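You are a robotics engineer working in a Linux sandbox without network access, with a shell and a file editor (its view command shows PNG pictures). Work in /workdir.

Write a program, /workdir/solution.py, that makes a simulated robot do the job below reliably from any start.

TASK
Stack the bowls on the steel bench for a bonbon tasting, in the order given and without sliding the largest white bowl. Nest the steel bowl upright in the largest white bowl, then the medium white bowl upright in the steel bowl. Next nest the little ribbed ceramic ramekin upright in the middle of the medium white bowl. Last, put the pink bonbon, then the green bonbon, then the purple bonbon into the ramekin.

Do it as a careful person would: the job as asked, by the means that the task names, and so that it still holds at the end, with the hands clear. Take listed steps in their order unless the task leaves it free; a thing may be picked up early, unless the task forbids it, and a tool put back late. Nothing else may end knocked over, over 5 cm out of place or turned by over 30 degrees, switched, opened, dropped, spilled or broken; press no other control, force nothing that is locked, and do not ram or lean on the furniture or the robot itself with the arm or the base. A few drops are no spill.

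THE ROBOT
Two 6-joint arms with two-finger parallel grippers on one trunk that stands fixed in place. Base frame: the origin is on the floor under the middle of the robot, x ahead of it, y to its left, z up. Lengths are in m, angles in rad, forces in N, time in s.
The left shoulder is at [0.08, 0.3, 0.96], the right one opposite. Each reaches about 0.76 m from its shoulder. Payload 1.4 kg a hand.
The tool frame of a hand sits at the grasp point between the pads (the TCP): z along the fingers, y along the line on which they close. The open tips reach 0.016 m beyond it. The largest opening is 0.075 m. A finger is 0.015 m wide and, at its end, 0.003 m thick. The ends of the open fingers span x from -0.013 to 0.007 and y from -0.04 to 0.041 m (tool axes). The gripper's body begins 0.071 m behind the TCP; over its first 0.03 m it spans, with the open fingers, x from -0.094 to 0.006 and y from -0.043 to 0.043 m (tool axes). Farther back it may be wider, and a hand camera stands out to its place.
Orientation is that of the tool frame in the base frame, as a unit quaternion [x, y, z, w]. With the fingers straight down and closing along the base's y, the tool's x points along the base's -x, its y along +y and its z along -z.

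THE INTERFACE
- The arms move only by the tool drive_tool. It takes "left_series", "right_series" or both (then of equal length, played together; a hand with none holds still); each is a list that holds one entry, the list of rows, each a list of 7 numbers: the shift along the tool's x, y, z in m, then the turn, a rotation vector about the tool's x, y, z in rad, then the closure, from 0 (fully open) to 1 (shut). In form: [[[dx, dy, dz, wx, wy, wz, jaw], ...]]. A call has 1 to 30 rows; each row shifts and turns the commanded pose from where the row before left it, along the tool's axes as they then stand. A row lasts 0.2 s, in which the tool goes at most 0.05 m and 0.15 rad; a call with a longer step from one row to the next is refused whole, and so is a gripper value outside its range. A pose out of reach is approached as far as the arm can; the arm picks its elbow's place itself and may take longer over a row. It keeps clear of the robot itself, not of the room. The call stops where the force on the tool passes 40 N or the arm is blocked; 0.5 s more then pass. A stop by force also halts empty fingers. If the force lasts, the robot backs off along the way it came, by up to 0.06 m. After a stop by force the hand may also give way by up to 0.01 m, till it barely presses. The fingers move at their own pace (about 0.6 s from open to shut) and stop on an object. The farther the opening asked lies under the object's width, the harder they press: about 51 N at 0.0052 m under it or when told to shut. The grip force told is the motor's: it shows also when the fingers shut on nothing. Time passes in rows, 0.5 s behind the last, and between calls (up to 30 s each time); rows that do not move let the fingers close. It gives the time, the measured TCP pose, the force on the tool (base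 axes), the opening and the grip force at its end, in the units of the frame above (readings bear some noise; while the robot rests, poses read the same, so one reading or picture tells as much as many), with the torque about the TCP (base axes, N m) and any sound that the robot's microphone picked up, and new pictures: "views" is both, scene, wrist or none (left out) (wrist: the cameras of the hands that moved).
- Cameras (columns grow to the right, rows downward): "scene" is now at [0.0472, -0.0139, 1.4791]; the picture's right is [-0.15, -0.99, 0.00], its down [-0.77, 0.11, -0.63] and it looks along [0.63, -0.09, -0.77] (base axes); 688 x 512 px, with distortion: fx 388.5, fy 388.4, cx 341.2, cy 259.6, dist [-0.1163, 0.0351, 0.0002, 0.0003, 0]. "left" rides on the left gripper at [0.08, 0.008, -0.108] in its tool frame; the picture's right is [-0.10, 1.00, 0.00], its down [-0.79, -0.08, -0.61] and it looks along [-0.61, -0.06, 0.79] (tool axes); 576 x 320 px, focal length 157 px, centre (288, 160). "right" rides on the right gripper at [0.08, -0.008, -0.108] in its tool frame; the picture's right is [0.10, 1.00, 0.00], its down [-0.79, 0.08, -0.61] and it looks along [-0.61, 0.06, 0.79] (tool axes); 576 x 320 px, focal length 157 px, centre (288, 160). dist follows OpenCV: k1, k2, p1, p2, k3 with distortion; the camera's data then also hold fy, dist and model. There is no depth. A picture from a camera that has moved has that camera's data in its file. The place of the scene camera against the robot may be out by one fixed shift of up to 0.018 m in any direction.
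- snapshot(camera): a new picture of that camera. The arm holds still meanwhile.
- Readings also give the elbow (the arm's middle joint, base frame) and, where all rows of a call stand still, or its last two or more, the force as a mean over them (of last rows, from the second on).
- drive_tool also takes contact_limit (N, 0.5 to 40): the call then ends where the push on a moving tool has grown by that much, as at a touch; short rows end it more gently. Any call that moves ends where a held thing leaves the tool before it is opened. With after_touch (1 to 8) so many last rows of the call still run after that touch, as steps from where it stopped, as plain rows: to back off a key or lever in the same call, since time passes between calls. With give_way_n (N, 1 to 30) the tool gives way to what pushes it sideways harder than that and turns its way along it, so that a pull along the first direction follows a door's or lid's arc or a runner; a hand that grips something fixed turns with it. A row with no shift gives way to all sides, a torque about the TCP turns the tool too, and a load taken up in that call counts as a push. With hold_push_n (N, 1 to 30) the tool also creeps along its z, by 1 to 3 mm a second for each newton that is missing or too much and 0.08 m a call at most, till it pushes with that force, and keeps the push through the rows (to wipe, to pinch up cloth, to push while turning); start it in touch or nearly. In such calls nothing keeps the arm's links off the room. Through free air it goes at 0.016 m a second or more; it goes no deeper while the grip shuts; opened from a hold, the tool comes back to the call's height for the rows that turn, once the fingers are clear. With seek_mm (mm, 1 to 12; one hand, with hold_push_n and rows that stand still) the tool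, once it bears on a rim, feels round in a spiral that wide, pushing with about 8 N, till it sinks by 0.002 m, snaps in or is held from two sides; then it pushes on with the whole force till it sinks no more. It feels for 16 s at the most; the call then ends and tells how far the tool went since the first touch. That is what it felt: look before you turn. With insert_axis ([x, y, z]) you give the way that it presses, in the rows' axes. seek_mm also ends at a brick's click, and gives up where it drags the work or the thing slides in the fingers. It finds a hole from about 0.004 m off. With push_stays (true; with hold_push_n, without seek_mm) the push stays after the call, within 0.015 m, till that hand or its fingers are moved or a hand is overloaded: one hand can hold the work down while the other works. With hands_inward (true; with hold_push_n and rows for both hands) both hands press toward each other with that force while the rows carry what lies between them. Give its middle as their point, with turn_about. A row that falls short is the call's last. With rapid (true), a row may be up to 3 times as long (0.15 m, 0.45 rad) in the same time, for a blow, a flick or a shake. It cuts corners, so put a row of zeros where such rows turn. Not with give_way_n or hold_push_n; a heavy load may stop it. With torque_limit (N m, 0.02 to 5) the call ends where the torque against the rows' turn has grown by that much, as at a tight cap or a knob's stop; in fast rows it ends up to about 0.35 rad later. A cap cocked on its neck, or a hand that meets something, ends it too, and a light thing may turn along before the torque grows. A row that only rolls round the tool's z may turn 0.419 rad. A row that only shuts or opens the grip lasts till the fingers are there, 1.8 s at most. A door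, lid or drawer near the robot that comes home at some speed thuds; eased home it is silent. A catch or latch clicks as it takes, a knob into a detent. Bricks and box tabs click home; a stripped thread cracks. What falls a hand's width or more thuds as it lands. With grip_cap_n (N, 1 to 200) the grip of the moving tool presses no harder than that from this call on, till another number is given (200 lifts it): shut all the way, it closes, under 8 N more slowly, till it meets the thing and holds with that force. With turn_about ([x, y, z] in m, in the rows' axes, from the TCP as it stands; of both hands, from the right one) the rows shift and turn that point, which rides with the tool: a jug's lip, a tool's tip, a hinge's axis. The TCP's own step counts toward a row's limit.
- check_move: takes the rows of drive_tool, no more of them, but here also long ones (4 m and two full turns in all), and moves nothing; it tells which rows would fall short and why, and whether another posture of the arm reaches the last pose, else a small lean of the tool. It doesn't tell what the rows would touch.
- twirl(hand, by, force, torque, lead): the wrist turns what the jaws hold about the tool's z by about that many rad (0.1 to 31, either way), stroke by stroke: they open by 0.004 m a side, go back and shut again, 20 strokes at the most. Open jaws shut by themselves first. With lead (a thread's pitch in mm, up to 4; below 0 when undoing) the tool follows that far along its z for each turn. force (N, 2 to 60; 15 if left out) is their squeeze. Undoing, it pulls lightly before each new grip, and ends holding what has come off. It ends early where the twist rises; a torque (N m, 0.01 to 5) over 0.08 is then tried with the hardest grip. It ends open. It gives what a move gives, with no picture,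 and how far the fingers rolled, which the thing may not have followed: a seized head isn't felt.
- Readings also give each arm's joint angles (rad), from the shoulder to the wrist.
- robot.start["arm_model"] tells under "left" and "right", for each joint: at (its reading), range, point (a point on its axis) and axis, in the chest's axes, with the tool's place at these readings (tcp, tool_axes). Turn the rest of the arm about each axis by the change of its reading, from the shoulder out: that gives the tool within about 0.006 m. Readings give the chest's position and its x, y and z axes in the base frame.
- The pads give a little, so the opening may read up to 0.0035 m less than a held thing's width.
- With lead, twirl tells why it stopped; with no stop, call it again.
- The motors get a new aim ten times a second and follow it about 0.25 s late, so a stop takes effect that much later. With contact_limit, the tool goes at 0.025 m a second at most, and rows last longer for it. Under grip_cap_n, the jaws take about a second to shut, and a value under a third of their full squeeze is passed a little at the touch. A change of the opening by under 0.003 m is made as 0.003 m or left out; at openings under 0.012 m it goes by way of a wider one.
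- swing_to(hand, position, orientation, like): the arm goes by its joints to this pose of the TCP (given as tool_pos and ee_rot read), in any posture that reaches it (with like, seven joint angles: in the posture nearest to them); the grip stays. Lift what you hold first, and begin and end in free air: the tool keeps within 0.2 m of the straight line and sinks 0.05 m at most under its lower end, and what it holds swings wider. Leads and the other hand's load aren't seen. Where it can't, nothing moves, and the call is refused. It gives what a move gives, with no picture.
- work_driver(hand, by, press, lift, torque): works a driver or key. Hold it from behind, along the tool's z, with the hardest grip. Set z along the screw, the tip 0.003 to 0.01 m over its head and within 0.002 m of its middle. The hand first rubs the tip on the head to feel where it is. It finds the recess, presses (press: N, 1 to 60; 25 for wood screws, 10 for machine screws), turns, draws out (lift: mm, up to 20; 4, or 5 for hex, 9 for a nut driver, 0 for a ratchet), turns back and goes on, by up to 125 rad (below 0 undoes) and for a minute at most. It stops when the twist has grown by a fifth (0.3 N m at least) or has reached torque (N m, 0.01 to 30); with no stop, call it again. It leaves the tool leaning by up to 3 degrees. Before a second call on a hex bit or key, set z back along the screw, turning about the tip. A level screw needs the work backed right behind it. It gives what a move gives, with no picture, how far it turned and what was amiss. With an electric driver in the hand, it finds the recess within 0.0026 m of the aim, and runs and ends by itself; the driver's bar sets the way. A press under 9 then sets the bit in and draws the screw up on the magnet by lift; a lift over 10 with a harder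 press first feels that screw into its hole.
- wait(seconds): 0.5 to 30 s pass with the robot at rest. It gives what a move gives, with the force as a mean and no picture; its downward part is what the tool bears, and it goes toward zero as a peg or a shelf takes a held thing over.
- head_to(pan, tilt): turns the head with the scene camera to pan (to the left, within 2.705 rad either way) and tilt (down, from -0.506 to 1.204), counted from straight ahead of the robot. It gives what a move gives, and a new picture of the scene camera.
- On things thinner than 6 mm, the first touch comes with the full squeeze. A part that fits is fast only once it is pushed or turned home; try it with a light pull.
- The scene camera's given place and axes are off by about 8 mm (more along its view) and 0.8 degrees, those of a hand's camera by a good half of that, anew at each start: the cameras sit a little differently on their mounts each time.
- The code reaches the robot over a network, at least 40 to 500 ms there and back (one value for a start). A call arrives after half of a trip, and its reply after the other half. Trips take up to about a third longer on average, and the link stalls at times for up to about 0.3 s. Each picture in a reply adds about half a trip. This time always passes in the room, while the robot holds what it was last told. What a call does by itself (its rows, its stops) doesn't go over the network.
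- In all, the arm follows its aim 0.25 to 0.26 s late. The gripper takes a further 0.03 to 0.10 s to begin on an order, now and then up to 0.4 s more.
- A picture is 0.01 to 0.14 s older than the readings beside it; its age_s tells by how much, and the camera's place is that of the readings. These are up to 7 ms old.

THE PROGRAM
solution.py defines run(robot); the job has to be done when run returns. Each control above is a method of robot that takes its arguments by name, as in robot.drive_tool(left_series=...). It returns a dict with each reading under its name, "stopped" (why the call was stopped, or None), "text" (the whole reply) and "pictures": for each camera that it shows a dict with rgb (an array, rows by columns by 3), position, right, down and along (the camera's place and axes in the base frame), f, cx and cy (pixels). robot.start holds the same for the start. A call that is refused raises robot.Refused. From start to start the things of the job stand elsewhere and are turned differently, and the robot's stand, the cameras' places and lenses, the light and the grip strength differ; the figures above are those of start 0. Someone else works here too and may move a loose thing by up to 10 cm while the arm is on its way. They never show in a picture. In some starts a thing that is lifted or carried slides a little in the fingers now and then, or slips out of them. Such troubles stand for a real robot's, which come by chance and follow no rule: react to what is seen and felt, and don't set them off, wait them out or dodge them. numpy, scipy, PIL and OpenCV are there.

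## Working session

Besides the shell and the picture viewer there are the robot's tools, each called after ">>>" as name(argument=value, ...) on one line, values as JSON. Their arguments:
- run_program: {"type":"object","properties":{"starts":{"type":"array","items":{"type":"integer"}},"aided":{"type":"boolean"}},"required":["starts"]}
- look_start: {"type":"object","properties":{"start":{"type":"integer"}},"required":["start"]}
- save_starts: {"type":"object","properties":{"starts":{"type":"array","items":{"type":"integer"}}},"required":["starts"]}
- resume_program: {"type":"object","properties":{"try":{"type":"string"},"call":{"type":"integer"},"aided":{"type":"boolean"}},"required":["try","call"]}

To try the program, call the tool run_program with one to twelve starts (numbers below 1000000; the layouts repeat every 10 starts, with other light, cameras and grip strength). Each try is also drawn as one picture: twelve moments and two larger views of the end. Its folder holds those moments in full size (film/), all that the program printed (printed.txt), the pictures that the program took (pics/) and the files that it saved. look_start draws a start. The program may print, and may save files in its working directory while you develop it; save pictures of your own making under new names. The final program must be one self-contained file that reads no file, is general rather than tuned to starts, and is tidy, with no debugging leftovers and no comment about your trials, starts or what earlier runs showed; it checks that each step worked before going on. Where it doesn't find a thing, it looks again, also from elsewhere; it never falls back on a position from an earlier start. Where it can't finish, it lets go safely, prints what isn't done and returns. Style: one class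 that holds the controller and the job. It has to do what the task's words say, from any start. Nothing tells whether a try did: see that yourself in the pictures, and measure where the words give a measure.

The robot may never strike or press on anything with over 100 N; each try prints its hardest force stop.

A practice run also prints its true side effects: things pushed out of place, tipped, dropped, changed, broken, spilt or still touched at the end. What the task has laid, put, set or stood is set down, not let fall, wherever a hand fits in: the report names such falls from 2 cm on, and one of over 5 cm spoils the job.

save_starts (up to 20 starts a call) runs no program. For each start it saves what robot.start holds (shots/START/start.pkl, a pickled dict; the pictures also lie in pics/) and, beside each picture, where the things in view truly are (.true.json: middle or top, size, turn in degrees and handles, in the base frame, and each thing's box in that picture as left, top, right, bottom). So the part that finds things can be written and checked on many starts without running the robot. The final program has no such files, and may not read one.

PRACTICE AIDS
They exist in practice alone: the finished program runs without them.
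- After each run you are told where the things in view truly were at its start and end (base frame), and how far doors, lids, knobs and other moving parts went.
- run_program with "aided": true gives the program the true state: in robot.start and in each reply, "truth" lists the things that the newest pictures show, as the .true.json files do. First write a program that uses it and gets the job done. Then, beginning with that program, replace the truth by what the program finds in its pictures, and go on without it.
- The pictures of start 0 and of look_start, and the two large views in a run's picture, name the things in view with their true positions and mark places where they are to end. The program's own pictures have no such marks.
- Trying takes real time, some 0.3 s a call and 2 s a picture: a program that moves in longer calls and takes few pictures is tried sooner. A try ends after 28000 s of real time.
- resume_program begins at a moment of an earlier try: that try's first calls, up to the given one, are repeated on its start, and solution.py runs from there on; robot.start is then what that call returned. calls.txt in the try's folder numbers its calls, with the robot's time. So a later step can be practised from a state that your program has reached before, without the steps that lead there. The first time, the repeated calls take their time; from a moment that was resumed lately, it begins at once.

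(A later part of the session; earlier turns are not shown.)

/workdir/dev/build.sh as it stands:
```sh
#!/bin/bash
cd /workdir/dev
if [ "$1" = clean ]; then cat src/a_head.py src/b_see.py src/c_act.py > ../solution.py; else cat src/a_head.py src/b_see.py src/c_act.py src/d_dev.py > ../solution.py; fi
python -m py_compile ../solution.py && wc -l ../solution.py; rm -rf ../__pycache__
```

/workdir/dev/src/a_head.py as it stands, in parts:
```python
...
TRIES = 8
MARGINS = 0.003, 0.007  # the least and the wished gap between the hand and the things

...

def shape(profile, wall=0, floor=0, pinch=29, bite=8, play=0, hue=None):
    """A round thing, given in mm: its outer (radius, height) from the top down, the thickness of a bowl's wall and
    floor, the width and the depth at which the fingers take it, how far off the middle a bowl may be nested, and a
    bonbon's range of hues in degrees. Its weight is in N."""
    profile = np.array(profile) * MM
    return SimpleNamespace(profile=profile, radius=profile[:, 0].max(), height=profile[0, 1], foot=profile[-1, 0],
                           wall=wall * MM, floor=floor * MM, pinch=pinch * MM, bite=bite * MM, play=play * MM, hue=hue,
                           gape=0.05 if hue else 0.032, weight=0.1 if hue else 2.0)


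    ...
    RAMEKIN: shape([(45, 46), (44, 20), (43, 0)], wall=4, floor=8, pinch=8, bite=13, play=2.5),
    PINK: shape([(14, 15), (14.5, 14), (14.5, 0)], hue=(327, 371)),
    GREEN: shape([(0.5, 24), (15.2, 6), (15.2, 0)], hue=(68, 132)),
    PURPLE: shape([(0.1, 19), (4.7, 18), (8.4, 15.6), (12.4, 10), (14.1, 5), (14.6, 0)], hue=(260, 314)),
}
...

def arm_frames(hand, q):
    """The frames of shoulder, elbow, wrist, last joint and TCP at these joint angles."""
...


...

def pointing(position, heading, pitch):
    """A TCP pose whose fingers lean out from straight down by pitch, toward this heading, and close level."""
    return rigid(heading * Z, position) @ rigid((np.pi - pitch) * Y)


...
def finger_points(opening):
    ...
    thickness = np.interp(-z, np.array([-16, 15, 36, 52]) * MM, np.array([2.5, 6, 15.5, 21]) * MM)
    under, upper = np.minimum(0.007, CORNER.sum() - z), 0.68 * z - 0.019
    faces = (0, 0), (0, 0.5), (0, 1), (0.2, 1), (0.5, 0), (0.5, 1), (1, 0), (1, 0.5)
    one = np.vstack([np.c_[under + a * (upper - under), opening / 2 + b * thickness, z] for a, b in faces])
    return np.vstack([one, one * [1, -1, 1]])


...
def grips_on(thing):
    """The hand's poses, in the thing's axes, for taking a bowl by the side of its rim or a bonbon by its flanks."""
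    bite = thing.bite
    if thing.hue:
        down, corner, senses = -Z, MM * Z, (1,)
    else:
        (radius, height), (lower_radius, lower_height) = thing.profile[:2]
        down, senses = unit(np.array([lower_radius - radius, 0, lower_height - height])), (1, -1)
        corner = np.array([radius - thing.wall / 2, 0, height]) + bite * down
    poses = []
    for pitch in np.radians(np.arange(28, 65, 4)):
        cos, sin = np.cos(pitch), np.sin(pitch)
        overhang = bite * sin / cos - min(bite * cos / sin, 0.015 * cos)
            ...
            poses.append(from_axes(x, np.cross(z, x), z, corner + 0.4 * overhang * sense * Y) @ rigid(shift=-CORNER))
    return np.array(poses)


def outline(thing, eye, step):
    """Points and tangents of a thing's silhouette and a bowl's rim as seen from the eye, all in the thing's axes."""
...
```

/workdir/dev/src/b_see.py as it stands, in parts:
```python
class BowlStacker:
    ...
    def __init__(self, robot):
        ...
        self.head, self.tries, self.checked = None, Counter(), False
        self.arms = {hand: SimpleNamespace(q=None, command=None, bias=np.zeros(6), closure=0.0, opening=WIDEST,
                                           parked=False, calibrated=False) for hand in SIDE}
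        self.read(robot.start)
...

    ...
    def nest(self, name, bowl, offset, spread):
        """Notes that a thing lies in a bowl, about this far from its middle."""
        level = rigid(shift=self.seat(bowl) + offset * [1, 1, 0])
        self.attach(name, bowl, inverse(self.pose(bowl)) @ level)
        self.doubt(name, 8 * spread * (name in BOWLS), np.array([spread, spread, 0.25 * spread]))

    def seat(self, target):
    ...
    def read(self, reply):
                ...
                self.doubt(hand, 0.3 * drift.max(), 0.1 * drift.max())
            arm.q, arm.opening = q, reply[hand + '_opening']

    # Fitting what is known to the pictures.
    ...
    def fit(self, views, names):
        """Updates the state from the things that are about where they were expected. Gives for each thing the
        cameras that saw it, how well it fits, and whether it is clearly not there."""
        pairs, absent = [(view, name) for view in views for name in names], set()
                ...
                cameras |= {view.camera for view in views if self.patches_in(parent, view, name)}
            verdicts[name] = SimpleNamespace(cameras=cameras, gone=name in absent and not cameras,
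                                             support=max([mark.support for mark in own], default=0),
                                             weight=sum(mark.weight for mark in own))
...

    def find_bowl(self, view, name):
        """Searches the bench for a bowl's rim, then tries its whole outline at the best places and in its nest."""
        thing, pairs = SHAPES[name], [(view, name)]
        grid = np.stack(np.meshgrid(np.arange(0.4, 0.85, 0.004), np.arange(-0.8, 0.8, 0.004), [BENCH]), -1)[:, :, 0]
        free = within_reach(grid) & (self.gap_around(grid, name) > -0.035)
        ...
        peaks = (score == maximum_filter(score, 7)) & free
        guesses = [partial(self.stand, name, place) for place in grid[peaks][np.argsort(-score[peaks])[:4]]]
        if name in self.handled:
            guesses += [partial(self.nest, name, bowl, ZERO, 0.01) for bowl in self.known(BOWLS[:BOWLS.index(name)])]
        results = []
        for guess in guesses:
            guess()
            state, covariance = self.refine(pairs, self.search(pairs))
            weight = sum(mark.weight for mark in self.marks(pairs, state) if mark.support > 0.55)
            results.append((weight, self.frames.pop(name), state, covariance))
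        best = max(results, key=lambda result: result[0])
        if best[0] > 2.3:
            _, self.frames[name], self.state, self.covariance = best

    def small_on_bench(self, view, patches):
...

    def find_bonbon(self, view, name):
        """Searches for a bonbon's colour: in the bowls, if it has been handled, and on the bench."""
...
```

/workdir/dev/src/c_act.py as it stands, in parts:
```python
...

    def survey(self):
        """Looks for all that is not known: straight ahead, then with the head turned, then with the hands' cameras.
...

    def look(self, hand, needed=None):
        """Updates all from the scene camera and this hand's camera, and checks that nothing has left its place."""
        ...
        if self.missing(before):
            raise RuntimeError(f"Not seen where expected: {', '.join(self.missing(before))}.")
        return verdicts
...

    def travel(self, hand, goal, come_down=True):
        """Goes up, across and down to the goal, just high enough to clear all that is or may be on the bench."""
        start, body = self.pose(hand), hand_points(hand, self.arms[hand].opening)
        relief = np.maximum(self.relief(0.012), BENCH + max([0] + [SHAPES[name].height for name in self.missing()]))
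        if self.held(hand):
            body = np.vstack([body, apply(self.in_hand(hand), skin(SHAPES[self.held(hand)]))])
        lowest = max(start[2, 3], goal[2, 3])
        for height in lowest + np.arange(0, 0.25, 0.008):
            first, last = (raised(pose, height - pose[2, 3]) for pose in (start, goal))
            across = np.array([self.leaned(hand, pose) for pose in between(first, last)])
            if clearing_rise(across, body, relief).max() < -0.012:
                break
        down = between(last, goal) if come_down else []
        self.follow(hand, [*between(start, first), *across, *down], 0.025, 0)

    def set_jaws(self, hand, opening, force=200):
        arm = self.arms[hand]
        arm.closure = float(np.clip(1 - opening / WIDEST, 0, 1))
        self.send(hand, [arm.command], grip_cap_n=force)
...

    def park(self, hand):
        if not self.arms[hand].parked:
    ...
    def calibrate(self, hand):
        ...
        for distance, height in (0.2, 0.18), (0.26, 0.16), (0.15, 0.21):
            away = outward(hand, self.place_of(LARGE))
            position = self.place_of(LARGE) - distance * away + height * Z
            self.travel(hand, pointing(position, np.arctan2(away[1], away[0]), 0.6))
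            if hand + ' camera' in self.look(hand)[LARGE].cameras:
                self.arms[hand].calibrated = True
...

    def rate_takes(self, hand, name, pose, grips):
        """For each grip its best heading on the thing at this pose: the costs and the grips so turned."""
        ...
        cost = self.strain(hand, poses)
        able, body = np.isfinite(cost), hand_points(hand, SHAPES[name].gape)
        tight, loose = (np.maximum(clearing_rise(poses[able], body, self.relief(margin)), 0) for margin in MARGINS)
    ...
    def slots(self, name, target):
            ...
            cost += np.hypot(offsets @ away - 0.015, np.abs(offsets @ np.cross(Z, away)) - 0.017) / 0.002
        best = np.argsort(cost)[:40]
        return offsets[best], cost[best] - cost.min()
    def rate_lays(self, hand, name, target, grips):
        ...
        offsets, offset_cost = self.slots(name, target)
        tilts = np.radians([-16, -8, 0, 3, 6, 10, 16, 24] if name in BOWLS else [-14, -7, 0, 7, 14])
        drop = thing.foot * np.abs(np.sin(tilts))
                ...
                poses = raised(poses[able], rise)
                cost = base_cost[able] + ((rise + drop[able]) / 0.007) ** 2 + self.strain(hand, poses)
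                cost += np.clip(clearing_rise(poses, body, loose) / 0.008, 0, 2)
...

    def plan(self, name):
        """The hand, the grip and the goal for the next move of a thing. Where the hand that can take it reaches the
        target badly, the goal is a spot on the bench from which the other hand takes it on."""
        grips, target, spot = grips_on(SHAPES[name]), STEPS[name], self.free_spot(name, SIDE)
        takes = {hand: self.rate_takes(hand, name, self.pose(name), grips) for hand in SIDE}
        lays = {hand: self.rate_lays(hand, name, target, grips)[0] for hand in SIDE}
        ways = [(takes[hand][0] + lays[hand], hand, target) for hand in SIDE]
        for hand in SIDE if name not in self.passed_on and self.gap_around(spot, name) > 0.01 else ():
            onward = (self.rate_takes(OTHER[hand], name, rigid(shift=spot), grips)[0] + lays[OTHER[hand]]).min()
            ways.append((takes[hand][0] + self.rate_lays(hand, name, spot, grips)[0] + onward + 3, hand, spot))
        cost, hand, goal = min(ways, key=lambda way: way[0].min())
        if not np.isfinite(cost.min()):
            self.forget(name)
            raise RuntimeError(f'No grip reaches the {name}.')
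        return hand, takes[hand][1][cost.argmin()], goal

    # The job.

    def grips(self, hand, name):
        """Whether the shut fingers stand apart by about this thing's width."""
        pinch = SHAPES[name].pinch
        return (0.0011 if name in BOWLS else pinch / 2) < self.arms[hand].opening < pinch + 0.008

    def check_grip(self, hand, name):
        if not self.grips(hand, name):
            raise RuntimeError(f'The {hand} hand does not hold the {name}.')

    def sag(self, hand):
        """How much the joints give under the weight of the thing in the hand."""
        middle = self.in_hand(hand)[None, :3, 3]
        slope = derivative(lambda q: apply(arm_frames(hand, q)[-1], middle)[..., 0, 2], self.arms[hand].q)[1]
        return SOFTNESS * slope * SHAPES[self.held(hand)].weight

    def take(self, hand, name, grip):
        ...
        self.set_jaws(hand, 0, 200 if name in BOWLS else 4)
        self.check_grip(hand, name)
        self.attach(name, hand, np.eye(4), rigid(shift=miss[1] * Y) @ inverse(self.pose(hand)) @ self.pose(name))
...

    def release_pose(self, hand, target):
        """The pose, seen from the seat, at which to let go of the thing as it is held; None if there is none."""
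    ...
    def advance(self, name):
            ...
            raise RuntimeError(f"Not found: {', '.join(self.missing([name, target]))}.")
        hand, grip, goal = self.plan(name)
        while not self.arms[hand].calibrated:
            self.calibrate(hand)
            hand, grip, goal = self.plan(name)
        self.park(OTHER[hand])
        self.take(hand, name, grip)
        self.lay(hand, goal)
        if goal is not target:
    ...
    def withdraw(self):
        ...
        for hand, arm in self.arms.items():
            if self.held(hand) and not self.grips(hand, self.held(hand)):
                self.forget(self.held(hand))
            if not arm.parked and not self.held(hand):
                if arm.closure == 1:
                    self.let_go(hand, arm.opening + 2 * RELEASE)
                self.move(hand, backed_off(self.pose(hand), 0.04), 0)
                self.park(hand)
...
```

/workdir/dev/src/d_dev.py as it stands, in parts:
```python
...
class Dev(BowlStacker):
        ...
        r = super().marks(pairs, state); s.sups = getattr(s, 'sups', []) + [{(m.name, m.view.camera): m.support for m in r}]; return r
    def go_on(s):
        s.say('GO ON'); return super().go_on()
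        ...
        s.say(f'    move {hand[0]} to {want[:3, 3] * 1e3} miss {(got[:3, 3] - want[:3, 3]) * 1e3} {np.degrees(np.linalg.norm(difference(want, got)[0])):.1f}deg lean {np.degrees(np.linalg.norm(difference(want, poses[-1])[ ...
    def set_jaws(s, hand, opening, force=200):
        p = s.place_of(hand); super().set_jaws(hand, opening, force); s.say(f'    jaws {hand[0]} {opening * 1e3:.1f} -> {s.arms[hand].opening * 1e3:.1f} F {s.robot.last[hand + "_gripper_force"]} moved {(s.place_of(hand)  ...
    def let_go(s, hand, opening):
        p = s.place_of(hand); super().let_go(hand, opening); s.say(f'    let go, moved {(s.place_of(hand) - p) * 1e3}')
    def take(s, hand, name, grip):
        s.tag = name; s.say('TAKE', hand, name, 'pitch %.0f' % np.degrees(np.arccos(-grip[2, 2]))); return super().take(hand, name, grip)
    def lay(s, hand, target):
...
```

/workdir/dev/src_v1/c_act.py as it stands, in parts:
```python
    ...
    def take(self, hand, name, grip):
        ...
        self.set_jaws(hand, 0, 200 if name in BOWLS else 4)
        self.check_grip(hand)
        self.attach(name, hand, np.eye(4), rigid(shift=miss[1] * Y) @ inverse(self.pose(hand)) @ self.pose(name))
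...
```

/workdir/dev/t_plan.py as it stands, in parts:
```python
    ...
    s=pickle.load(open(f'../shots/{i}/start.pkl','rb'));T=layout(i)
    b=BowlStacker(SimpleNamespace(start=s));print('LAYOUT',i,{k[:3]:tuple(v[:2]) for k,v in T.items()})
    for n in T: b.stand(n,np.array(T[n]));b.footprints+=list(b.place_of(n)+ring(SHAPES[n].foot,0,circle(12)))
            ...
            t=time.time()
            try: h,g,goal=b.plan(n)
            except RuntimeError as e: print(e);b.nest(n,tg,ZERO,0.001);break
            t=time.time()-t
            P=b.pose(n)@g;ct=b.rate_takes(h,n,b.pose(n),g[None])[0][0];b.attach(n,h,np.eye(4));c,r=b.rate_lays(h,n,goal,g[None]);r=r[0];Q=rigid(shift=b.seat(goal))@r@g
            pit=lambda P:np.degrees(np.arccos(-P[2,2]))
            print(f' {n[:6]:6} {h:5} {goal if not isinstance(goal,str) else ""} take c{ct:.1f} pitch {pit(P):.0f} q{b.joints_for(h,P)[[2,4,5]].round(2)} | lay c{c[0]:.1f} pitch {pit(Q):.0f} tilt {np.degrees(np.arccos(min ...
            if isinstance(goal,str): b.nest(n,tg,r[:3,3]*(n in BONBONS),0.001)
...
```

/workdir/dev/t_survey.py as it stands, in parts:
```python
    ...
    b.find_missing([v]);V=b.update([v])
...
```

```bash
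cd /workdir/dev; cp -r src src_v2; python - <<'E'
import re
def sub(path, pairs):
    s=open(path).read()
    for a,b in pairs:
        assert s.count(a)==1,(path,a,s.count(a))
        s=s.replace(a,b)
    open(path,'w').write(s)

sub('src/a_head.py',[
('''def shape(profile, wall=0, floor=0, pinch=29, bite=8, play=0, hue=None):
    """A round thing, given in mm: its outer (radius, height) from the top down, the thickness of a bowl's wall and
    floor, the width and the depth at which the fingers take it, how far off the middle a bowl may be nested, and a
    bonbon's range of hues in degrees. Its weight is in N."""
    profile = np.array(profile) * MM
    return SimpleNamespace(profile=profile, radius=profile[:, 0].max(), height=profile[0, 1], foot=profile[-1, 0],
                           wall=wall * MM, floor=floor * MM, pinch=pinch * MM, bite=bite * MM, play=play * MM, hue=hue,
                           gape=0.05 if hue else 0.032, weight=0.1 if hue else 2.0)
''','''def shape(profile, wall=0, floor=0, pinch=29, bite=8, shut=0, play=0, hue=None):
    """A round thing, given in mm: its outer (radius, height) from the top down, the thickness of a bowl's wall and
    floor, the width and the depth at which the fingers take it, the opening they close to, how far off the middle a
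    bowl may be nested, and a bonbon's range of hues in degrees. Its weight and the squeeze it gets are in N."""
    profile = np.array(profile) * MM
    gapes, weight, squeeze = ((0.046, 0.038), 0.1, 6) if hue else ((0.032, 0.018), 2.0, 200)
    return SimpleNamespace(profile=profile, radius=profile[:, 0].max(), height=profile[0, 1], foot=profile[-1, 0],
                           wall=wall * MM, floor=floor * MM, pinch=pinch * MM, bite=bite * MM, shut=shut * MM,
                           play=play * MM, hue=hue, gapes=gapes, weight=weight, squeeze=squeeze)
'''),
('''(14.5, 0)], hue=(327, 371))''','''(14.5, 0)], shut=12, hue=(327, 371))'''),
('''(15.2, 0)], hue=(68, 132))''','''(15.2, 0)], shut=20, hue=(68, 132))'''),
('''(14.6, 0)], hue=(260, 314))''','''(14.6, 0)], shut=20, hue=(260, 314))'''),
('''    under, upper = np.minimum(0.007, CORNER.sum() - z), 0.68 * z - 0.019
    faces = (0, 0), (0, 0.5), (0, 1), (0.2, 1), (0.5, 0), (0.5, 1), (1, 0), (1, 0.5)
''','''    under = np.minimum(0.007, CORNER.sum() - z)
    upper = -np.interp(-z, np.array([-16, 10, 22, 34, 42, 50]) * MM, np.array([8, 27, 42, 60, 75, 94]) * MM)
    faces = (0, 0), (0, 0.5), (0, 1), (0.2, 1), (0.45, 1), (0.7, 1), (1, 1), (1, 0), (0.5, 0)
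'''),
('''    """The hand's poses, in the thing's axes, for taking a bowl by the side of its rim or a bonbon by its flanks."""
    bite = thing.bite
    if thing.hue:
        down, corner, senses = -Z, MM * Z, (1,)
    else:
        (radius, height), (lower_radius, lower_height) = thing.profile[:2]
        down, senses = unit(np.array([lower_radius - radius, 0, lower_height - height])), (1, -1)
        corner = np.array([radius - thing.wall / 2, 0, height]) + bite * down
    poses = []
    for pitch in np.radians(np.arange(28, 65, 4)):
''','''    """The hand's poses, in the thing's axes, for taking a bowl by the side of its rim or a bonbon by its flanks, and
    their costs: the more the fingers lean, the less of them meets a bonbon's low flanks."""
    bite = thing.bite
    if thing.hue:
        down, corner, senses = -Z, 0.003 * Z, (1,)
    else:
        (radius, height), (lower_radius, lower_height) = thing.profile[:2]
        down, senses = unit(np.array([lower_radius - radius, 0, lower_height - height])), (1, -1)
        corner = np.array([radius - thing.wall / 2, 0, height]) + bite * down
    poses, costs = [], []
    for pitch in np.radians(np.arange(20 if thing.hue else 28, 65, 4)):
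'''),
('''    return np.array(poses)


def outline''','''            costs.append(max(pitch - 0.5, 0) * (12 if thing.hue else 0))
    return np.array(poses), np.array(costs)


def outline'''),
])

sub('src/b_see.py',[
('''closure=0.0, opening=WIDEST,
                                           parked=False''','''closure=0.0, opening=WIDEST,
                                           squeeze=0, parked=False'''),
('''            arm.q, arm.opening = q, reply[hand + '_opening']
''','''            arm.q, arm.opening, arm.squeeze = q, reply[hand + '_opening'], reply[hand + '_gripper_force']
'''),
('''        """Notes that a thing lies in a bowl, about this far from its middle."""
        level = rigid(shift=self.seat(bowl) + offset * [1, 1, 0])
        self.attach(name, bowl, inverse(self.pose(bowl)) @ level)
        self.doubt(name, 8 * spread * (name in BOWLS), np.array([spread, spread, 0.25 * spread]))
''','''        """Notes that a thing lies in a bowl, about this far from its middle; a bowl may tilt about its rim's middle."""
        up = SHAPES[name].height * Z
        top = rigid(shift=self.seat(bowl) + offset * [1, 1, 0] + up)
        self.attach(name, bowl, inverse(self.pose(bowl)) @ top, rigid(shift=-up))
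        self.doubt(name, 15 * spread * (name in BOWLS), np.array([spread, spread, 0.4 * spread]))
'''),
('''        cameras that saw it, how well it fits, and whether it is clearly not there."""''',
 '''        cameras that saw it, how well it fits, whether a camera missed it, and whether it is clearly not there."""'''),
('''            verdicts[name] = SimpleNamespace(cameras=cameras, gone=name in absent and not cameras,
                                             support''','''            verdicts[name] = SimpleNamespace(cameras=cameras, missed=name in absent, gone=name in absent and not cameras,
                                             support'''),
('''    def find_bowl(self, view, name):
        """Searches the bench for a bowl's rim, then tries its whole outline at the best places and in its nest."""
        thing, pairs = SHAPES[name], [(view, name)]
''','''    def try_bowl(self, views, name, guesses):
        """Keeps the guess at which a bowl's whole outline fits best, if it fits well."""
        pairs, results = [(view, name) for view in views], []
        for guess in guesses:
            guess()
            state, covariance = self.refine(pairs, self.search(pairs))
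            weight = sum(mark.weight for mark in self.marks(pairs, state) if mark.support > 0.55)
            results.append((weight, self.frames.pop(name), state, covariance))
        best = max(results, key=lambda result: result[0], default=[0])
        if best[0] > 2.3 * len(views):
            _, self.frames[name], self.state, self.covariance = best

    def likely_places(self, view, name):
        """The free places on the bench at which a bowl's rim would lie best on the picture's edges."""
        thing = SHAPES[name]
'''),
('''        guesses = [partial(self.stand, name, place) for place in grid[peaks][np.argsort(-score[peaks])[:4]]]
        if name in self.handled:
            guesses += [partial(self.nest, name, bowl, ZERO, 0.01) for bowl in self.known(BOWLS[:BOWLS.index(name)])]
        results = []
        for guess in guesses:
            guess()
            state, covariance = self.refine(pairs, self.search(pairs))
            weight = sum(mark.weight for mark in self.marks(pairs, state) if mark.support > 0.55)
            results.append((weight, self.frames.pop(name), state, covariance))
        best = max(results, key=lambda result: result[0])
        if best[0] > 2.3:
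            _, self.frames[name], self.state, self.covariance = best
''','''        return grid[peaks][np.argsort(-score[peaks])[:4]]
'''),
])
s=open('src/b_see.py').read()
s=s[:s.index('    def find_bonbon')]+'''    def find_on_bench(self, views, name):
        """Searches the last of these views for a bowl's outline or a bonbon's colour."""
        view = views[-1]
        if name in BOWLS:
            self.try_bowl([view], name, [partial(self.stand, name, place) for place in self.likely_places(view, name)])
        else:
            places = list(self.small_on_bench(view, view.blobs[name]))
            if places:
                self.stand(name, min(places, key=lambda place: place[0]))

    def find_in_bowls(self, views, name):
        """Searches the larger bowls for a thing; the last of these views is from above."""
        view = views[-1]
        if name in BOWLS:
            nests = [bowl for bowl in self.known(BOWLS[:BOWLS.index(name)]) if not self.contents(bowl)]
            return self.try_bowl(views, name, [partial(self.nest, name, bowl, ZERO, 0.01) for bowl in nests])
        for bowl in self.known(BOWLS)[::-1]:
            patches, seat, around = self.patches_in(bowl, view, name), self.seat(bowl), SHAPES[bowl]
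            if patches:
                offset = self.point_at(view, max(patches, key=lambda blob: blob.area).middle, seat[2] + 0.012) - seat
                room = around.radius - around.wall - SHAPES[name].radius
                return self.nest(name, bowl, offset * min(1, room / max(np.linalg.norm(offset[:2]), MM)), 0.005)

    def find_missing(self, views, find):
        """Searches for all that is not known. A find on the bench is dropped if another camera shows nothing there."""
        self.update(views)
        sought = self.missing()
        for name in sought:
            find(views, name)
        verdicts = self.update(views) if self.known(sought) else {}
        for name in set(sought) & set(self.contents(None)):
            if verdicts[name].missed:
                self.forget(name)
            else:
                self.footprints += list(self.place_of(name) + ring(SHAPES[name].foot, 0, circle(12)))

    def find_strays(self, view):
        """Notes the other sweets that lie in the way."""
        for place in self.small_on_bench(view, blobs(view.hsv, *STRAY_HUE)):
            if self.gap_around(place, PURPLE) > -0.01:
                self.strays = [other for other in self.strays if np.linalg.norm(other - place) > 0.02] + [place]
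'''
open('src/b_see.py','w').write(s)

s=open('src/c_act.py').read()
def cut(s,a,b,new):
    i=s.index(a);j=s.index(b,i);return s[:i]+new+s[j:]
s=cut(s,'    def survey','    def look(','''    def scan(self, pan):
        self.turn_head(pan)
        view = self.snapshot('scene')
        self.find_missing([view], self.find_on_bench)
        self.find_strays(view)
        self.turn_head(0)

    def peer(self, hand, pose, find):
        """Searches from this pose of a hand, if the hands are empty."""
        if not any(map(self.held, SIDE)):
            self.travel(hand, pose)
            self.find_missing([self.snapshot('scene'), self.snapshot(hand)], find)
            self.park(hand)

    def survey(self):
        """Looks for all that is not known: straight ahead, down into the bowls with a hand rolled so that its camera
        sees steeply, with the head turned, and with each hand's camera along the bench."""
        self.scan(0)
        if self.missing(self.handled) and LARGE in self.frames:
            above = self.place_of(LARGE) + 0.19 * Z
            hand = min(SIDE, key=lambda hand: span(hand, above))
            pose = pointing(above - 0.02 * outward(hand, above), heading(hand, above), 0.6)
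            self.peer(hand, pose @ rigid(SIDE[hand] * np.pi / 2 * Z), self.find_in_bowls)
        for pan in 0.4, -0.4:
            if self.missing():
                self.scan(pan)
        for hand, side in SIDE.items():
            if self.missing():
                self.peer(hand, pointing([0.52, 0.3 * side, 1.1], -0.5 * side, 0.7), self.find_on_bench)
        for name in self.missing(self.laid) if RAMEKIN in self.frames else ():
            print(f'The {name} is not seen; it was let go in the {RAMEKIN} and shows nowhere else.')
            self.nest(name, RAMEKIN, -0.022 * X, 0.004)

''')
s=cut(s,'    def travel','    def set_jaws','''    def travel(self, hand, goal, come_down=True):
        """Goes up, across and down to the goal, clear of all that is or may be on the bench. An empty hand stays
        high; a load is carried low and rises only where something is in its way."""
        start, body, held = self.pose(hand), hand_points(hand, self.arms[hand].opening), self.held(hand)
        relief = np.maximum(self.relief(0.012), BENCH + max([0] + [SHAPES[name].height for name in self.missing()]))
        path = np.array([start, *between(start, goal, 0.02)])
        if held:
            body = np.vstack([body, apply(self.in_hand(hand), skin(SHAPES[held]))])
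        else:
            path[:, 2, 3] = path[:, 2, 3].max()
        apart = np.linalg.norm(path[:, None, :2, 3] - path[:, :2, 3], axis=-1)
        for _ in range(3):
            rise = clearing_rise(np.array([self.leaned(hand, pose) for pose in path]), body, relief) + 0.013
            path[:, 2, 3] += np.maximum((rise - CLIMB[bool(held)] * apart).max(1), 0)
        down = between(path[-1], goal) if come_down else []
        self.follow(hand, [*between(start, path[0]), *path[1:], *down], 0.025, 0)

''')
s=s.replace('CLIMB[bool(held)]','(CLIMB if held else 0)')
s=cut(s,'    def let_go','    def park','''    def ease(self, hand, bias):
        """Lets the arm rest where it is, without pressing."""
        arm = self.arms[hand]
        arm.bias = bias
        self.send(hand, [arm_frames(hand, arm.q + bias)[-1]] * 2)

    def touch_down(self, hand, pose):
        """Lowers the fingertips on to the bench at this pose."""
        self.move(hand, raised(pose, 0.006), 2)
        bias = self.arms[hand].bias
        self.move(hand, raised(pose, -0.004), 0)
        self.ease(hand, bias)

    def let_go(self, hand, opening):
        """Lets a load settle on what is under it, so that the hand does not spring up, and opens the fingers."""
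        self.ease(hand, np.zeros(6))
        self.set_jaws(hand, opening)

''')
s=s.replace('''            away = outward(hand, self.place_of(LARGE))
            position = self.place_of(LARGE) - distance * away + height * Z
            self.travel(hand, pointing(position, np.arctan2(away[1], away[0]), 0.6))
''','''            foot = self.place_of(LARGE)
            self.travel(hand, pointing(foot - distance * outward(hand, foot) + height * Z, heading(hand, foot), 0.6))
''')
s=s.replace('def rate_takes(self, hand, name, pose, grips):','def rate_takes(self, hand, pose, grips, gape):').replace('hand_points(hand, SHAPES[name].gape)','hand_points(hand, gape)')
s=s.replace('else [-14, -7, 0, 7, 14])','else [-10, 0, 7, 14, 21, 28, 35])').replace('best = np.argsort(cost)[:40]','best = np.argsort(cost)[:30]')
s=s.replace('((rise + drop[able]) / 0.007) ** 2','((rise + drop[able]) / 0.008) ** 2')
s=cut(s,'    def plan(','    def sag','''    def plan(self, name):
        """The hand, the grip, the opening and the goal for the next move of a thing. Where the hand that can take it
        reaches the target badly, the goal is a spot on the bench from which the other hand takes it on."""
        thing, target, spot = SHAPES[name], STEPS[name], self.free_spot(name, SIDE)
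        grips, lean = grips_on(thing)
        direct = {hand: lean + self.rate_lays(hand, name, target, grips)[0] for hand in SIDE}
        ways = [(direct[hand], hand, target) for hand in SIDE]
        for hand in SIDE if name not in self.passed_on and self.gap_around(spot, name) > 0.01 else ():
            onward = self.rate_takes(OTHER[hand], rigid(shift=spot), grips, thing.gapes[0])[0] + direct[OTHER[hand]]
            ways.append((lean + self.rate_lays(hand, name, spot, grips)[0] + onward.min() + DETOUR, hand, spot))
        plans = []
        for extra, gape in zip((0, 3), thing.gapes):
            takes = {hand: self.rate_takes(hand, self.pose(name), grips, gape) for hand in SIDE}
            for cost, hand, goal in ways:
                cost = cost + takes[hand][0] + extra
                plans.append((cost.min(), hand, takes[hand][1][cost.argmin()], gape, goal))
        cost, *best = min(plans, key=lambda plan: plan[0])
        if not np.isfinite(cost):
            self.forget(name)
            raise RuntimeError(f'No grip reaches the {name}.')
        return best

    # The job.

    def holds(self, hand):
        """Whether the fingers press on something other than each other."""
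        return self.arms[hand].squeeze > 1.5 and self.arms[hand].opening > 0.0011

    def check_grip(self, hand):
        if not self.holds(hand):
            raise RuntimeError(f'The {hand} hand does not hold the {self.held(hand)}.')

''')
s=cut(s,'    def take(','    def release_pose','''    def close_in(self, hand, name, grip):
        """Brings the open fingers around a thing, looking again on the way."""
        self.travel(hand, backed_off(self.pose(name) @ grip, 0.07))
        self.look(hand, name)
        self.move(hand, backed_off(self.pose(name) @ grip, 0.03), 1, 0.015)
        self.look(hand, name)
        for _ in range(3):
            if name in BOWLS:
                self.move(hand, self.pose(name) @ grip, 3)
            else:
                self.touch_down(hand, self.pose(name) @ grip)
            self.look(hand, name)
            miss = self.place_of(hand) - (self.pose(name) @ grip)[:3, 3]
            if np.linalg.norm(miss * [1, 1, 1 if name in BOWLS else 0.4]) < 0.0025:
                break
        if np.linalg.norm(miss) > 0.008:
            raise RuntimeError(f'The {hand} hand does not get down to the {name}.')

    def take(self, hand, name, grip, gape):
        """Picks a thing up, and checks that it has come along. Closing only a little beyond a bonbon's width keeps
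        the fingers from squeezing it out."""
        arm, thing = self.arms[hand], SHAPES[name]
        self.set_jaws(hand, gape)
        self.close_in(hand, name, grip)
        self.handled.add(name)
        self.laid.discard(name)
        aside = difference(self.pose(name) @ grip, self.pose(hand))[1] * Y
        self.attach(name, hand, np.eye(4), rigid(shift=aside) @ inverse(self.pose(hand)) @ self.pose(name))
        self.doubt(name, 0.05 * (name in BOWLS), 0.003)
        self.set_jaws(hand, thing.shut, thing.squeeze)
        if not (self.holds(hand) and 1.13 * thing.shut < arm.opening < thing.pinch + 0.004):
            self.forget(name)
            self.let_go(hand, gape)
            raise RuntimeError(f'The {hand} hand has no good grip on the {name}.')
        arm.bias = arm.bias + self.sag(hand)
        self.move(hand, raised(self.pose(hand), 0.025 if name in BOWLS else 0.018), 1)
        self.check_grip(hand)
        self.look(hand)

''')
s=s.replace('self.check_grip(hand, name)','self.check_grip(hand)')
s=s.replace('''        hand, grip, goal = self.plan(name)
        while not self.arms[hand].calibrated:
            self.calibrate(hand)
            hand, grip, goal = self.plan(name)
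        self.park(OTHER[hand])
        self.take(hand, name, grip)
''','''        hand, grip, gape, goal = self.plan(name)
        while not self.arms[hand].calibrated:
            self.calibrate(hand)
            hand, grip, gape, goal = self.plan(name)
        self.park(OTHER[hand])
        self.take(hand, name, grip, gape)
''')
s=s.replace('''            if self.held(hand) and not self.grips(hand, self.held(hand)):
                self.forget(self.held(hand))
            if not arm.parked and not self.held(hand):
                if arm.closure == 1:
                    self.let_go(hand, arm.opening + 2 * RELEASE)
''','''            if self.held(hand) and not self.holds(hand):
                self.forget(self.held(hand))
                self.let_go(hand, arm.opening + 2 * RELEASE)
            if not arm.parked and not self.held(hand):
''')
open('src/c_act.py','w').write(s)
sub('src/a_head.py',[('''def arm_frames(hand, q):''','''def heading(hand, point):
    return np.arctan2(*outward(hand, point)[1::-1])


def arm_frames(hand, q):'''),
('''def pointing(position, heading, pitch):
    """A TCP pose whose fingers lean out from straight down by pitch, toward this heading, and close level."""
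    return rigid(heading * Z, position)''','''def pointing(position, yaw, pitch):
    """A TCP pose whose fingers lean out from straight down by pitch, toward this yaw, and close level."""
    return rigid(yaw * Z, position)'''),
('''MARGINS = ''','''CLIMB = 1.5  # how steeply a load rises ahead of what is in its way
DETOUR = 4  # the cost of passing a thing on to the other hand
MARGINS = ''')])
sub('src/d_dev.py',[('def take(s, hand, name, grip):','def take(s, hand, name, grip, gape):'),("-grip[2, 2]))); return super().take(hand, name, grip)","-grip[2, 2])), 'gape', gape); return super().take(hand, name, grip, gape)")])
sub('t_plan.py',[('try: h,g,goal=b.plan(n)','try: h,g,gape,goal=b.plan(n)'),('b.rate_takes(h,n,b.pose(n),g[None])','b.rate_takes(h,b.pose(n),g[None],gape)'),
 ('''take c{ct:.1f} pitch {pit(P):.0f} q{b.joints_for(h,P)[[2,4,5]].round(2)} |''','''take c{ct:.1f} pitch {pit(P):.0f} g{gape*1e3:.0f} |'''),(''' q{b.joints_for(h,Q)[[2,4,5]].round(2)} {t''',''' {t'''),
 ("print('LAYOUT',i,{k[:3]:tuple(v[:2]) for k,v in T.items()})","print('LAYOUT',i,' '.join(f'{k[:3]} {v[0]:.2f},{v[1]:.2f}' for k,v in T.items()))")])
sub('t_survey.py',[('b.find_missing([v])','b.find_missing([v],b.find_on_bench);b.find_strays(v)')])
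E
./build.sh; (python t_plan.py 0 1 2 3 4 > /tmp/p1 & python t_plan.py 5 6 7 8 9 > /tmp/p2; wait); cat /tmp/p1 /tmp/p2 | sed 's/  */ /g'
```

```text
1401 ../solution.py
LAYOUT 0 ste 0.59,-0.35 lar 0.58,-0.04 med 0.64,0.16 ram 0.61,0.35 pin 0.54,-0.20 gre 0.53,0.24 pur 0.52,0.14
 steel right take c0.2 pitch 50 g32 | lay c1.4 pitch 50 tilt 0 off [5. 0. 3.] 1.6s
 medium left take c0.2 pitch 56 g32 | lay c1.8 pitch 56 tilt 0 off [0. 0. 9.] 1.5s
 rameki left take c0.2 pitch 48 g32 | lay c1.1 pitch 48 tilt 0 off [0. 0. 3.] 1.5s
 pink b right take c0.2 pitch 36 g46 | lay c4.9 pitch 46 tilt 14 off [ 6. 21. 8.] 3.6s
 green left take c0.2 pitch 28 g46 | lay c5.5 pitch 49 tilt 21 off [21. -9. 8.] 3.5s
 purple right take c1.0 pitch 44 g46 | lay c6.2 pitch 34 tilt 10 off [-12. -6. 12.] 4.0s
LAYOUT 1 ste 0.71,-0.40 lar 0.69,-0.06 med 0.75,0.18 ram 0.66,0.37 pin 0.59,-0.18 gre 0.57,0.14 pur 0.63,0.13
 steel right take c0.2 pitch 57 g32 | lay c1.6 pitch 57 tilt 0 off [5. 0. 4.] 0.8s
 medium left take c0.3 pitch 64 g32 | lay c3.7 pitch 67 tilt 3 off [2. 2. 8.] 0.7s
 rameki left take c0.3 pitch 60 g32 | lay c10.5 pitch 76 tilt 16 off [ 0. 0. 19.] 0.6s
 pink b right take c0.4 pitch 32 g46 | lay c13.9 pitch 60 tilt 28 off [15. -3. 20.] 1.4s
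 green left [0.58 0.06 0.9 ] take c0.4 pitch 28 g46 | lay c1.1 pitch 35 tilt 7 off [0. 0. 2.] 1.6s
 green right take c1.0 pitch 44 g46 | lay c16.2 pitch 58 tilt 14 off [ 6. 15. 20.] 1.4s
 purple left [0.58 0.06 0.9 ] take c0.7 pitch 36 g46 | lay c0.5 pitch 36 tilt 0 off [0. 0. 0.] 2.0s
 purple right take c0.7 pitch 48 g46 | lay c15.1 pitch 55 tilt 7 off [-18. -6. 27.] 1.8s
LAYOUT 2 ste 0.69,-0.36 lar 0.64,-0.06 med 0.69,0.14 ram 0.56,0.28 pin 0.52,-0.29 gre 0.52,0.18 pur 0.53,0.07
 steel right take c0.2 pitch 57 g32 | lay c1.4 pitch 57 tilt 0 off [5. 0. 4.] 1.3s
 medium left take c0.3 pitch 64 g32 | lay c2.0 pitch 64 tilt 0 off [2. 2. 4.] 1.1s
 rameki left take c0.2 pitch 60 g32 | lay c3.1 pitch 60 tilt 0 off [ 0. 0. 11.] 1.1s
 pink b right take c0.2 pitch 28 g46 | lay c9.8 pitch 48 tilt 21 off [ 9. 12. 10.] 2.5s
 green left take c0.3 pitch 28 g46 | lay c12.0 pitch 63 tilt 35 off [ 18. -12. 23.] 2.6s
 purple right take c0.5 pitch 44 g46 | lay c11.3 pitch 44 tilt 0 off [-15. -12. 24.] 3.0s
LAYOUT 3 ste 0.68,-0.39 lar 0.58,-0.06 med 0.64,0.16 ram 0.59,0.40 pin 0.60,-0.26 gre 0.60,0.29 pur 0.52,0.14
 steel right take c0.2 pitch 57 g32 | lay c1.4 pitch 57 tilt 0 off [5. 0. 4.] 1.6s
 medium left take c0.2 pitch 64 g32 | lay c1.9 pitch 64 tilt 0 off [2. 2. 4.] 1.6s
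 rameki left take c0.2 pitch 48 g32 | lay c1.5 pitch 48 tilt 0 off [0. 0. 3.] 1.5s
 pink b right take c0.4 pitch 32 g46 | lay c5.7 pitch 41 tilt 14 off [21. -9. 9.] 3.6s
 green left [0.54 0.08 0.9 ] take c0.5 pitch 28 g46 | lay c0.5 pitch 28 tilt 0 off [0. 0. 0.] 3.9s
 green right take c1.2 pitch 44 g46 | lay c6.8 pitch 48 tilt 7 off [ 3. 18. 7.] 3.6s
 purple right take c1.2 pitch 44 g46 | lay c8.1 pitch 34 tilt 10 off [-15. -9. 17.] 4.2s
LAYOUT 4 ste 0.62,-0.50 lar 0.64,-0.16 med 0.67,0.12 ram 0.70,0.35 pin 0.52,-0.32 gre 0.53,0.07 pur 0.62,-0.02
 steel right take c0.2 pitch 50 g32 | lay c1.4 pitch 50 tilt 0 off [ 3. -3. 3.] 1.1s
 medium left take c0.2 pitch 64 g32 | lay c5.6 pitch 70 tilt 6 off [ 2. 2. 12.] 1.0s
 rameki left [0.63 0.09 0.9 ] take c0.2 pitch 60 g32 | lay c0.2 pitch 60 tilt 0 off [0. 0. 0.] 1.0s
 rameki right take c0.8 pitch 60 g32 | lay c2.5 pitch 60 tilt 0 off [ 0. 0. 11.] 0.8s
 pink b right take c0.2 pitch 36 g46 | lay c5.5 pitch 47 tilt 14 off [12. 15. 9.] 2.2s
 green right take c1.0 pitch 36 g46 | lay c8.9 pitch 48 tilt 21 off [ 18. -12. 18.] 2.2s
 purple right take c2.1 pitch 48 g46 | lay c7.2 pitch 38 tilt 10 off [-15. -6. 17.] 2.7s
LAYOUT 5 ste 0.58,-0.40 lar 0.64,-0.11 med 0.67,0.11 ram 0.68,0.28 pin 0.53,-0.27 gre 0.55,0.32 pur 0.53,0.12
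 steel right take c0.2 pitch 57 g32 | lay c1.4 pitch 57 tilt 0 off [5. 0. 4.] 1.2s
 medium left take c0.2 pitch 64 g32 | lay c2.4 pitch 64 tilt 0 off [2. 2. 4.] 1.1s
 rameki left [0.57 0.04 0.9 ] take c0.2 pitch 60 g32 | lay c0.2 pitch 60 tilt 0 off [0. 0. 0.] 1.0s
 rameki right take c0.4 pitch 48 g32 | lay c1.0 pitch 48 tilt 0 off [0. 0. 3.] 0.8s
 pink b right take c0.3 pitch 28 g46 | lay c8.8 pitch 45 tilt 21 off [ 9. 15. 14.] 2.2s
 green left [0.54 0.02 0.9 ] take c0.2 pitch 28 g46 | lay c0.7 pitch 28 tilt 0 off [0. 0. 0.] 2.3s
 green right take c0.6 pitch 36 g46 | lay c9.7 pitch 50 tilt 21 off [ 18. -12. 17.] 2.0s
 purple right take c0.7 pitch 48 g46 | lay c8.9 pitch 38 tilt 10 off [-18. -6. 19.] 2.7s
LAYOUT 6 ste 0.68,-0.27 lar 0.64,-0.01 med 0.67,0.21 ram 0.61,0.40 pin 0.63,-0.14 gre 0.51,0.17 pur 0.53,0.12
 steel right take c0.2 pitch 57 g32 | lay c1.5 pitch 57 tilt 0 off [5. 0. 4.] 1.2s
 medium left take c0.2 pitch 60 g32 | lay c1.8 pitch 60 tilt 0 off [4. 0. 3.] 1.1s
 rameki left take c0.2 pitch 52 g32 | lay c2.0 pitch 52 tilt 0 off [0. 0. 6.] 1.0s
 pink b right take c1.0 pitch 48 g46 | lay c9.3 pitch 55 tilt 7 off [18. -3. 12.] 2.4s
 green right take c1.2 pitch 48 g46 | lay c12.8 pitch 59 tilt 14 off [ 3. 18. 21.] 2.7s
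 purple right take c0.7 pitch 48 g46 | lay c11.3 pitch 48 tilt 0 off [-15. -12. 25.] 2.9s
LAYOUT 7 ste 0.71,-0.21 lar 0.69,-0.01 med 0.72,0.20 ram 0.74,0.44 pin 0.57,-0.20 pur 0.56,0.12 gre 0.59,0.37
 steel right take c0.2 pitch 57 g32 | lay c1.9 pitch 57 tilt 0 off [5. 0. 4.] 0.7s
 medium left take c0.2 pitch 64 g32 | lay c2.2 pitch 64 tilt 0 off [0. 0. 9.] 0.8s
 rameki left take c0.9 pitch 60 g32 | lay c5.6 pitch 63 tilt 3 off [ 0. 2. 14.] 0.6s
 pink b right take c0.4 pitch 28 g46 | lay c17.5 pitch 63 tilt 35 off [ 9. 15. 25.] 1.4s
 green left take c0.3 pitch 32 g46 | lay c16.6 pitch 67 tilt 35 off [21. -9. 28.] 1.5s
 purple left take c0.2 pitch 48 g46 | lay c18.3 pitch 62 tilt 14 off [-18. -3. 30.] 2.0s
LAYOUT 8 ste 0.72,-0.33 lar 0.65,-0.09 med 0.71,0.15 ram 0.68,0.34 pin 0.56,-0.25 gre 0.57,0.35 pur 0.60,0.17
 steel right take c0.2 pitch 57 g32 | lay c1.4 pitch 57 tilt 0 off [5. 0. 4.] 1.1s
 medium left take c0.2 pitch 64 g32 | lay c2.3 pitch 64 tilt 0 off [2. 2. 4.] 1.0s
 rameki left take c0.2 pitch 60 g32 | lay c5.7 pitch 63 tilt 3 off [ 0. 2. 14.] 1.0s
 pink b right take c0.2 pitch 32 g46 | lay c8.9 pitch 46 tilt 14 off [ 9. 12. 11.] 2.2s
 green left take c0.2 pitch 40 g46 | lay c13.0 pitch 68 tilt 28 off [ 18. -12. 24.] 2.2s
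 purple left [0.57 0.05 0.9 ] take c0.7 pitch 28 g46 | lay c1.1 pitch 35 tilt 7 off [0. 0. 2.] 2.7s
 purple right take c0.8 pitch 44 g46 | lay c11.2 pitch 44 tilt 0 off [-15. -12. 24.] 2.5s
LAYOUT 9 ste 0.65,-0.43 lar 0.64,-0.11 med 0.64,0.11 ram 0.57,0.32 pin 0.52,-0.24 gre 0.63,0.22 pur 0.52,0.08
 steel right take c0.2 pitch 57 g32 | lay c1.4 pitch 57 tilt 0 off [5. 0. 4.] 1.2s
 medium right take c0.6 pitch 64 g32 | lay c1.8 pitch 64 tilt 0 off [0. 0. 9.] 1.1s
 rameki left [0.58 0.04 0.9 ] take c0.2 pitch 56 g32 | lay c0.2 pitch 56 tilt 0 off [0. 0. 0.] 1.0s
 rameki right take c0.4 pitch 48 g32 | lay c1.0 pitch 48 tilt 0 off [0. 0. 3.] 0.8s
 pink b right take c0.3 pitch 28 g46 | lay c8.7 pitch 45 tilt 21 off [ 9. 15. 14.] 2.3s
 green left [0.53 0.01 0.9 ] take c0.8 pitch 32 g46 | lay c0.5 pitch 32 tilt 0 off [0. 0. 0.] 2.3s
 green right take c0.5 pitch 36 g46 | lay c9.7 pitch 50 tilt 21 off [ 18. -12. 17.] 2.0s
 purple right take c0.7 pitch 40 g46 | lay c9.8 pitch 40 tilt 0 off [-18. -6. 23.] 2.7s
```

```bash
cd /workdir/dev; cat > /tmp/t.py <<'E'
import sys;sys.path.insert(0,'/workdir/dev')
from t_plan import *
i=1;s=pickle.load(open(f'../shots/{i}/start.pkl','rb'));T=layout(i);b=BowlStacker(SimpleNamespace(start=s))
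for n in T: b.stand(n,np.array(T[n]));b.footprints+=list(b.place_of(n)+ring(SHAPES[n].foot,0,circle(12)))
b.nest(STEEL,LARGE,ZERO,.001);b.nest(MEDIUM,STEEL,ZERO,.001)
g,l=grips_on(SHAPES[RAMEKIN]);spot=b.free_spot(RAMEKIN,SIDE);print(spot,b.gap_around(spot,RAMEKIN))
for h in SIDE:
    print(h,'lay',b.rate_lays(h,RAMEKIN,MEDIUM,g)[0]);print(' take spot',b.rate_takes(h,rigid(shift=spot),g,.032)[0]);print(' take',b.rate_takes(h,b.pose(RAMEKIN),g,.032)[0]);print(' lay spot',b.rate_lays(h,RAMEKIN,spot,g)[0])
E
python /tmp/t.py; python t_survey.py 0 10 | cut -c1-150
```

```text
[0.63 0.24 0.9 ] 0.048441658632215404
left lay [  inf   inf   inf   inf   inf   inf   inf   inf   inf   inf 12.61 12.16 12.   11.1  11.47 11.1  10.37 10.22  8.92  8.88]
 take spot [ inf  inf 0.54 0.67 0.36 0.55 0.27 0.47 0.22 0.4  0.19 0.33 0.17 0.27 0.16 0.22 0.16 0.19  inf  inf]
 take [ inf  inf  inf  inf 0.91 1.04 0.46 0.66 0.32 0.56 0.25 0.47 0.21 0.4  0.18 0.32 0.17 0.25  inf  inf]
 lay spot [1.27 1.37 0.54 0.67 0.36 0.55 0.28 0.47 0.23 0.4  0.19 0.33 0.17 0.27 0.16 0.23 0.16 0.19 0.7  0.84]
right lay [  inf   inf 11.43 11.68 10.63 10.64  7.51  7.91  6.64  6.66  5.45  5.29  4.1   3.82  2.91  2.57  3.25  2.89  3.76  3.47]
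 take spot [inf inf inf inf inf inf inf inf inf inf inf inf inf inf inf inf inf inf inf inf]
 take [inf inf inf inf inf inf inf inf inf inf inf inf inf inf inf inf inf inf inf inf]
 lay spot [inf inf inf inf inf inf inf inf inf inf inf inf inf inf inf inf inf inf inf inf]
 0 1.4s g0.69 st0 | lar -20  11 0.89 | ste  -2   0 0.92 | med   0   1 0.91 | ram  -- missing  | pin  -2  -2 1.00 | gre  -3  -1 1.00 | pur  -1   1 1.00
 1 1.3s g0.73 st0 | lar -10  21 0.97 | ste  -1  -0 0.85 | med  -2   0 0.91 | ram  -- missing  | pin   1   1 1.00 | gre  -1  -0 1.00 | pur  -2  -1 1.00
 2 1.3s g0.55 st0 | lar  -5 -11 0.95 | ste  -7   0 0.71 | med   3  -1 0.87 | ram   6   1 0.88 | pin  -- missing  | gre   3   1 1.00 | pur   1   0 1.00
 3 1.3s g0.53 st0 | lar  -1   3 0.98 | ste  -1  -0 0.87 | med  -1   1 0.93 | ram  -- missing  | pin  -2  -3 1.00 | gre  -1   1 1.00 | pur  -3   0 1.00
 4 1.3s g0.53 st1 | lar  -7  20 0.94 | ste  -1   0 0.81 | med  -1   1 0.96 | ram  -0   3 0.89 | pin  -2   3 1.00 | gre  -2   0 1.00 | pur  -2   0 1.00
 5 1.4s g0.81 st0 | lar  -3 -11 0.95 | ste  -0  -0 0.82 | med   0  -0 0.89 | ram   1  -0 0.95 | pin  -3  -3 1.00 | gre  -- missing  | pur  -2  -1 1.00
 6 1.3s g0.77 st0 | lar  -9   9 0.97 | ste   6   1 0.78 | med  -7   1 0.88 | ram  -- missing  | pin   2  -0 1.00 | gre  -5  -3 1.00 | pur  -6  -4 1.00
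 7 1.4s g0.76 st1 | lar  -6  18 0.95 | ste   0   1 0.81 | med  -1   1 0.94 | ram  -1   3 0.94 | pin  -3  -1 1.00 | gre  -- (hidden) | pur  -3  -1 1.00
 8 1.4s g0.70 st1 | lar  10   0 0.95 | ste  -5  -1 0.86 | med   3  -1 0.91 | ram   8   1 0.86 | pin   0   1 1.00 | gre  -- missing  | pur   2   1 1.00
 9 1.3s g0.69 st0 | lar  10   9 0.91 | ste  -2   2 0.87 | med   0  -0 0.90 | ram  -- missing  | pin  -1  -2 1.00 | gre   0   0 1.00 | pur  -2  -0 1.00
```

```bash
cd /workdir/dev; cat > summ.py <<'E'
import sys,re,glob
# summ.py RUN [starts]: the course of each try in short
for d in sorted(glob.glob(f'/workdir/runs/{int(sys.argv[1]):03d}_start*'),key=lambda d:int(d.split('start')[1])):
    s=d.split('start')[1]
    if sys.argv[2:] and s not in sys.argv[2:]: continue
    out=f'S{s}:';lar=None;last='';fit=0
    for l in open(d+'/dev.txt'):
        l=l.rstrip();m=re.search(r'fit(\d+)',l)
        if m: fit=int(m[1])
        m=re.search(r'lar \[ *(\S+) +(\S+?) *\]',l)
        if m:
            p=(float(m[1]),float(m[2]))
            if lar and abs(p[0]-lar[0])+abs(p[1]-lar[1])>2.5: out+=f' LAR{p[0]-lar[0]:+.0f}{p[1]-lar[1]:+.0f}@f{fit}';lar=p
            lar=lar or p
        if m:=re.search(r'TAKE (.)\S+ (...).* pitch (\d+) gape (\S+)',l): out+=f' | f{fit+1} {m[2]}.{m[1]}{m[3]}'+('n' if m[4] in('0.038','0.018') else '')
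        elif m:=re.search(r'jaws . (0.0|12.0|20.0) -> (\S+) F (\S+)',l): out+=f' o{m[2]}'+(f'/{m[3]}' if m[1]!='0.0' else '')
        elif m:=re.search(r'LAY .* \[',l): out+=' >bench'
        elif m:=re.search(r'release cost \S+ at \[.* (\S+) *\] tilt (\d+)',l): last=f' h{float(m[1]):.0f}t{m[2]}'
        elif 'let go, moved' in l: out+=last;last=''
        elif 'PEER' in l: out+=' PEER'+l.split('PEER')[1][:9].replace(' ','')
        elif '!!' in l:
            if 'swing' not in l: out+=' !!'+l.split()[1]+(' SLIP' if 'left the tool' in l else ' '+l[-60:])
        elif not l.startswith('[') and 'left the tool' not in l: out+=' {'+l[:70].replace('Not seen where expected','unseen').replace(' bonbon','').replace('hand ','')+'}'
    print(out)
E
python - <<'E'
s=open('src/d_dev.py').read()
s=s.replace("    def go_on(s):","    def peer(s, hand, pose, find):\n        s.say('PEER', find.__name__[5:], hand); return super().peer(hand, pose, find)\n    def go_on(s):")
s=s.replace("    def let_go(s","""    def ease(s, hand, bias):
        p = s.place_of(hand); super().ease(hand, bias); s.say(f'    ease, moved {(s.place_of(hand) - p) * 1e3}')
    def close_in(s, hand, name, grip):
        super().close_in(hand, name, grip); a = unit(grip[:3, 2] * [1, 1, 0]); m = s.place_of(hand) - (s.pose(name) @ grip)[:3, 3]
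        s.say(f'    CLOSED IN along {m @ a * 1e3:.1f} side {m @ np.cross(Z, a) * 1e3:.1f} up {m[2] * 1e3:.1f}')
    def let_go(s""")
open('src/d_dev.py','w').write(s)
E
./build.sh
```

```text
1408 ../solution.py
```

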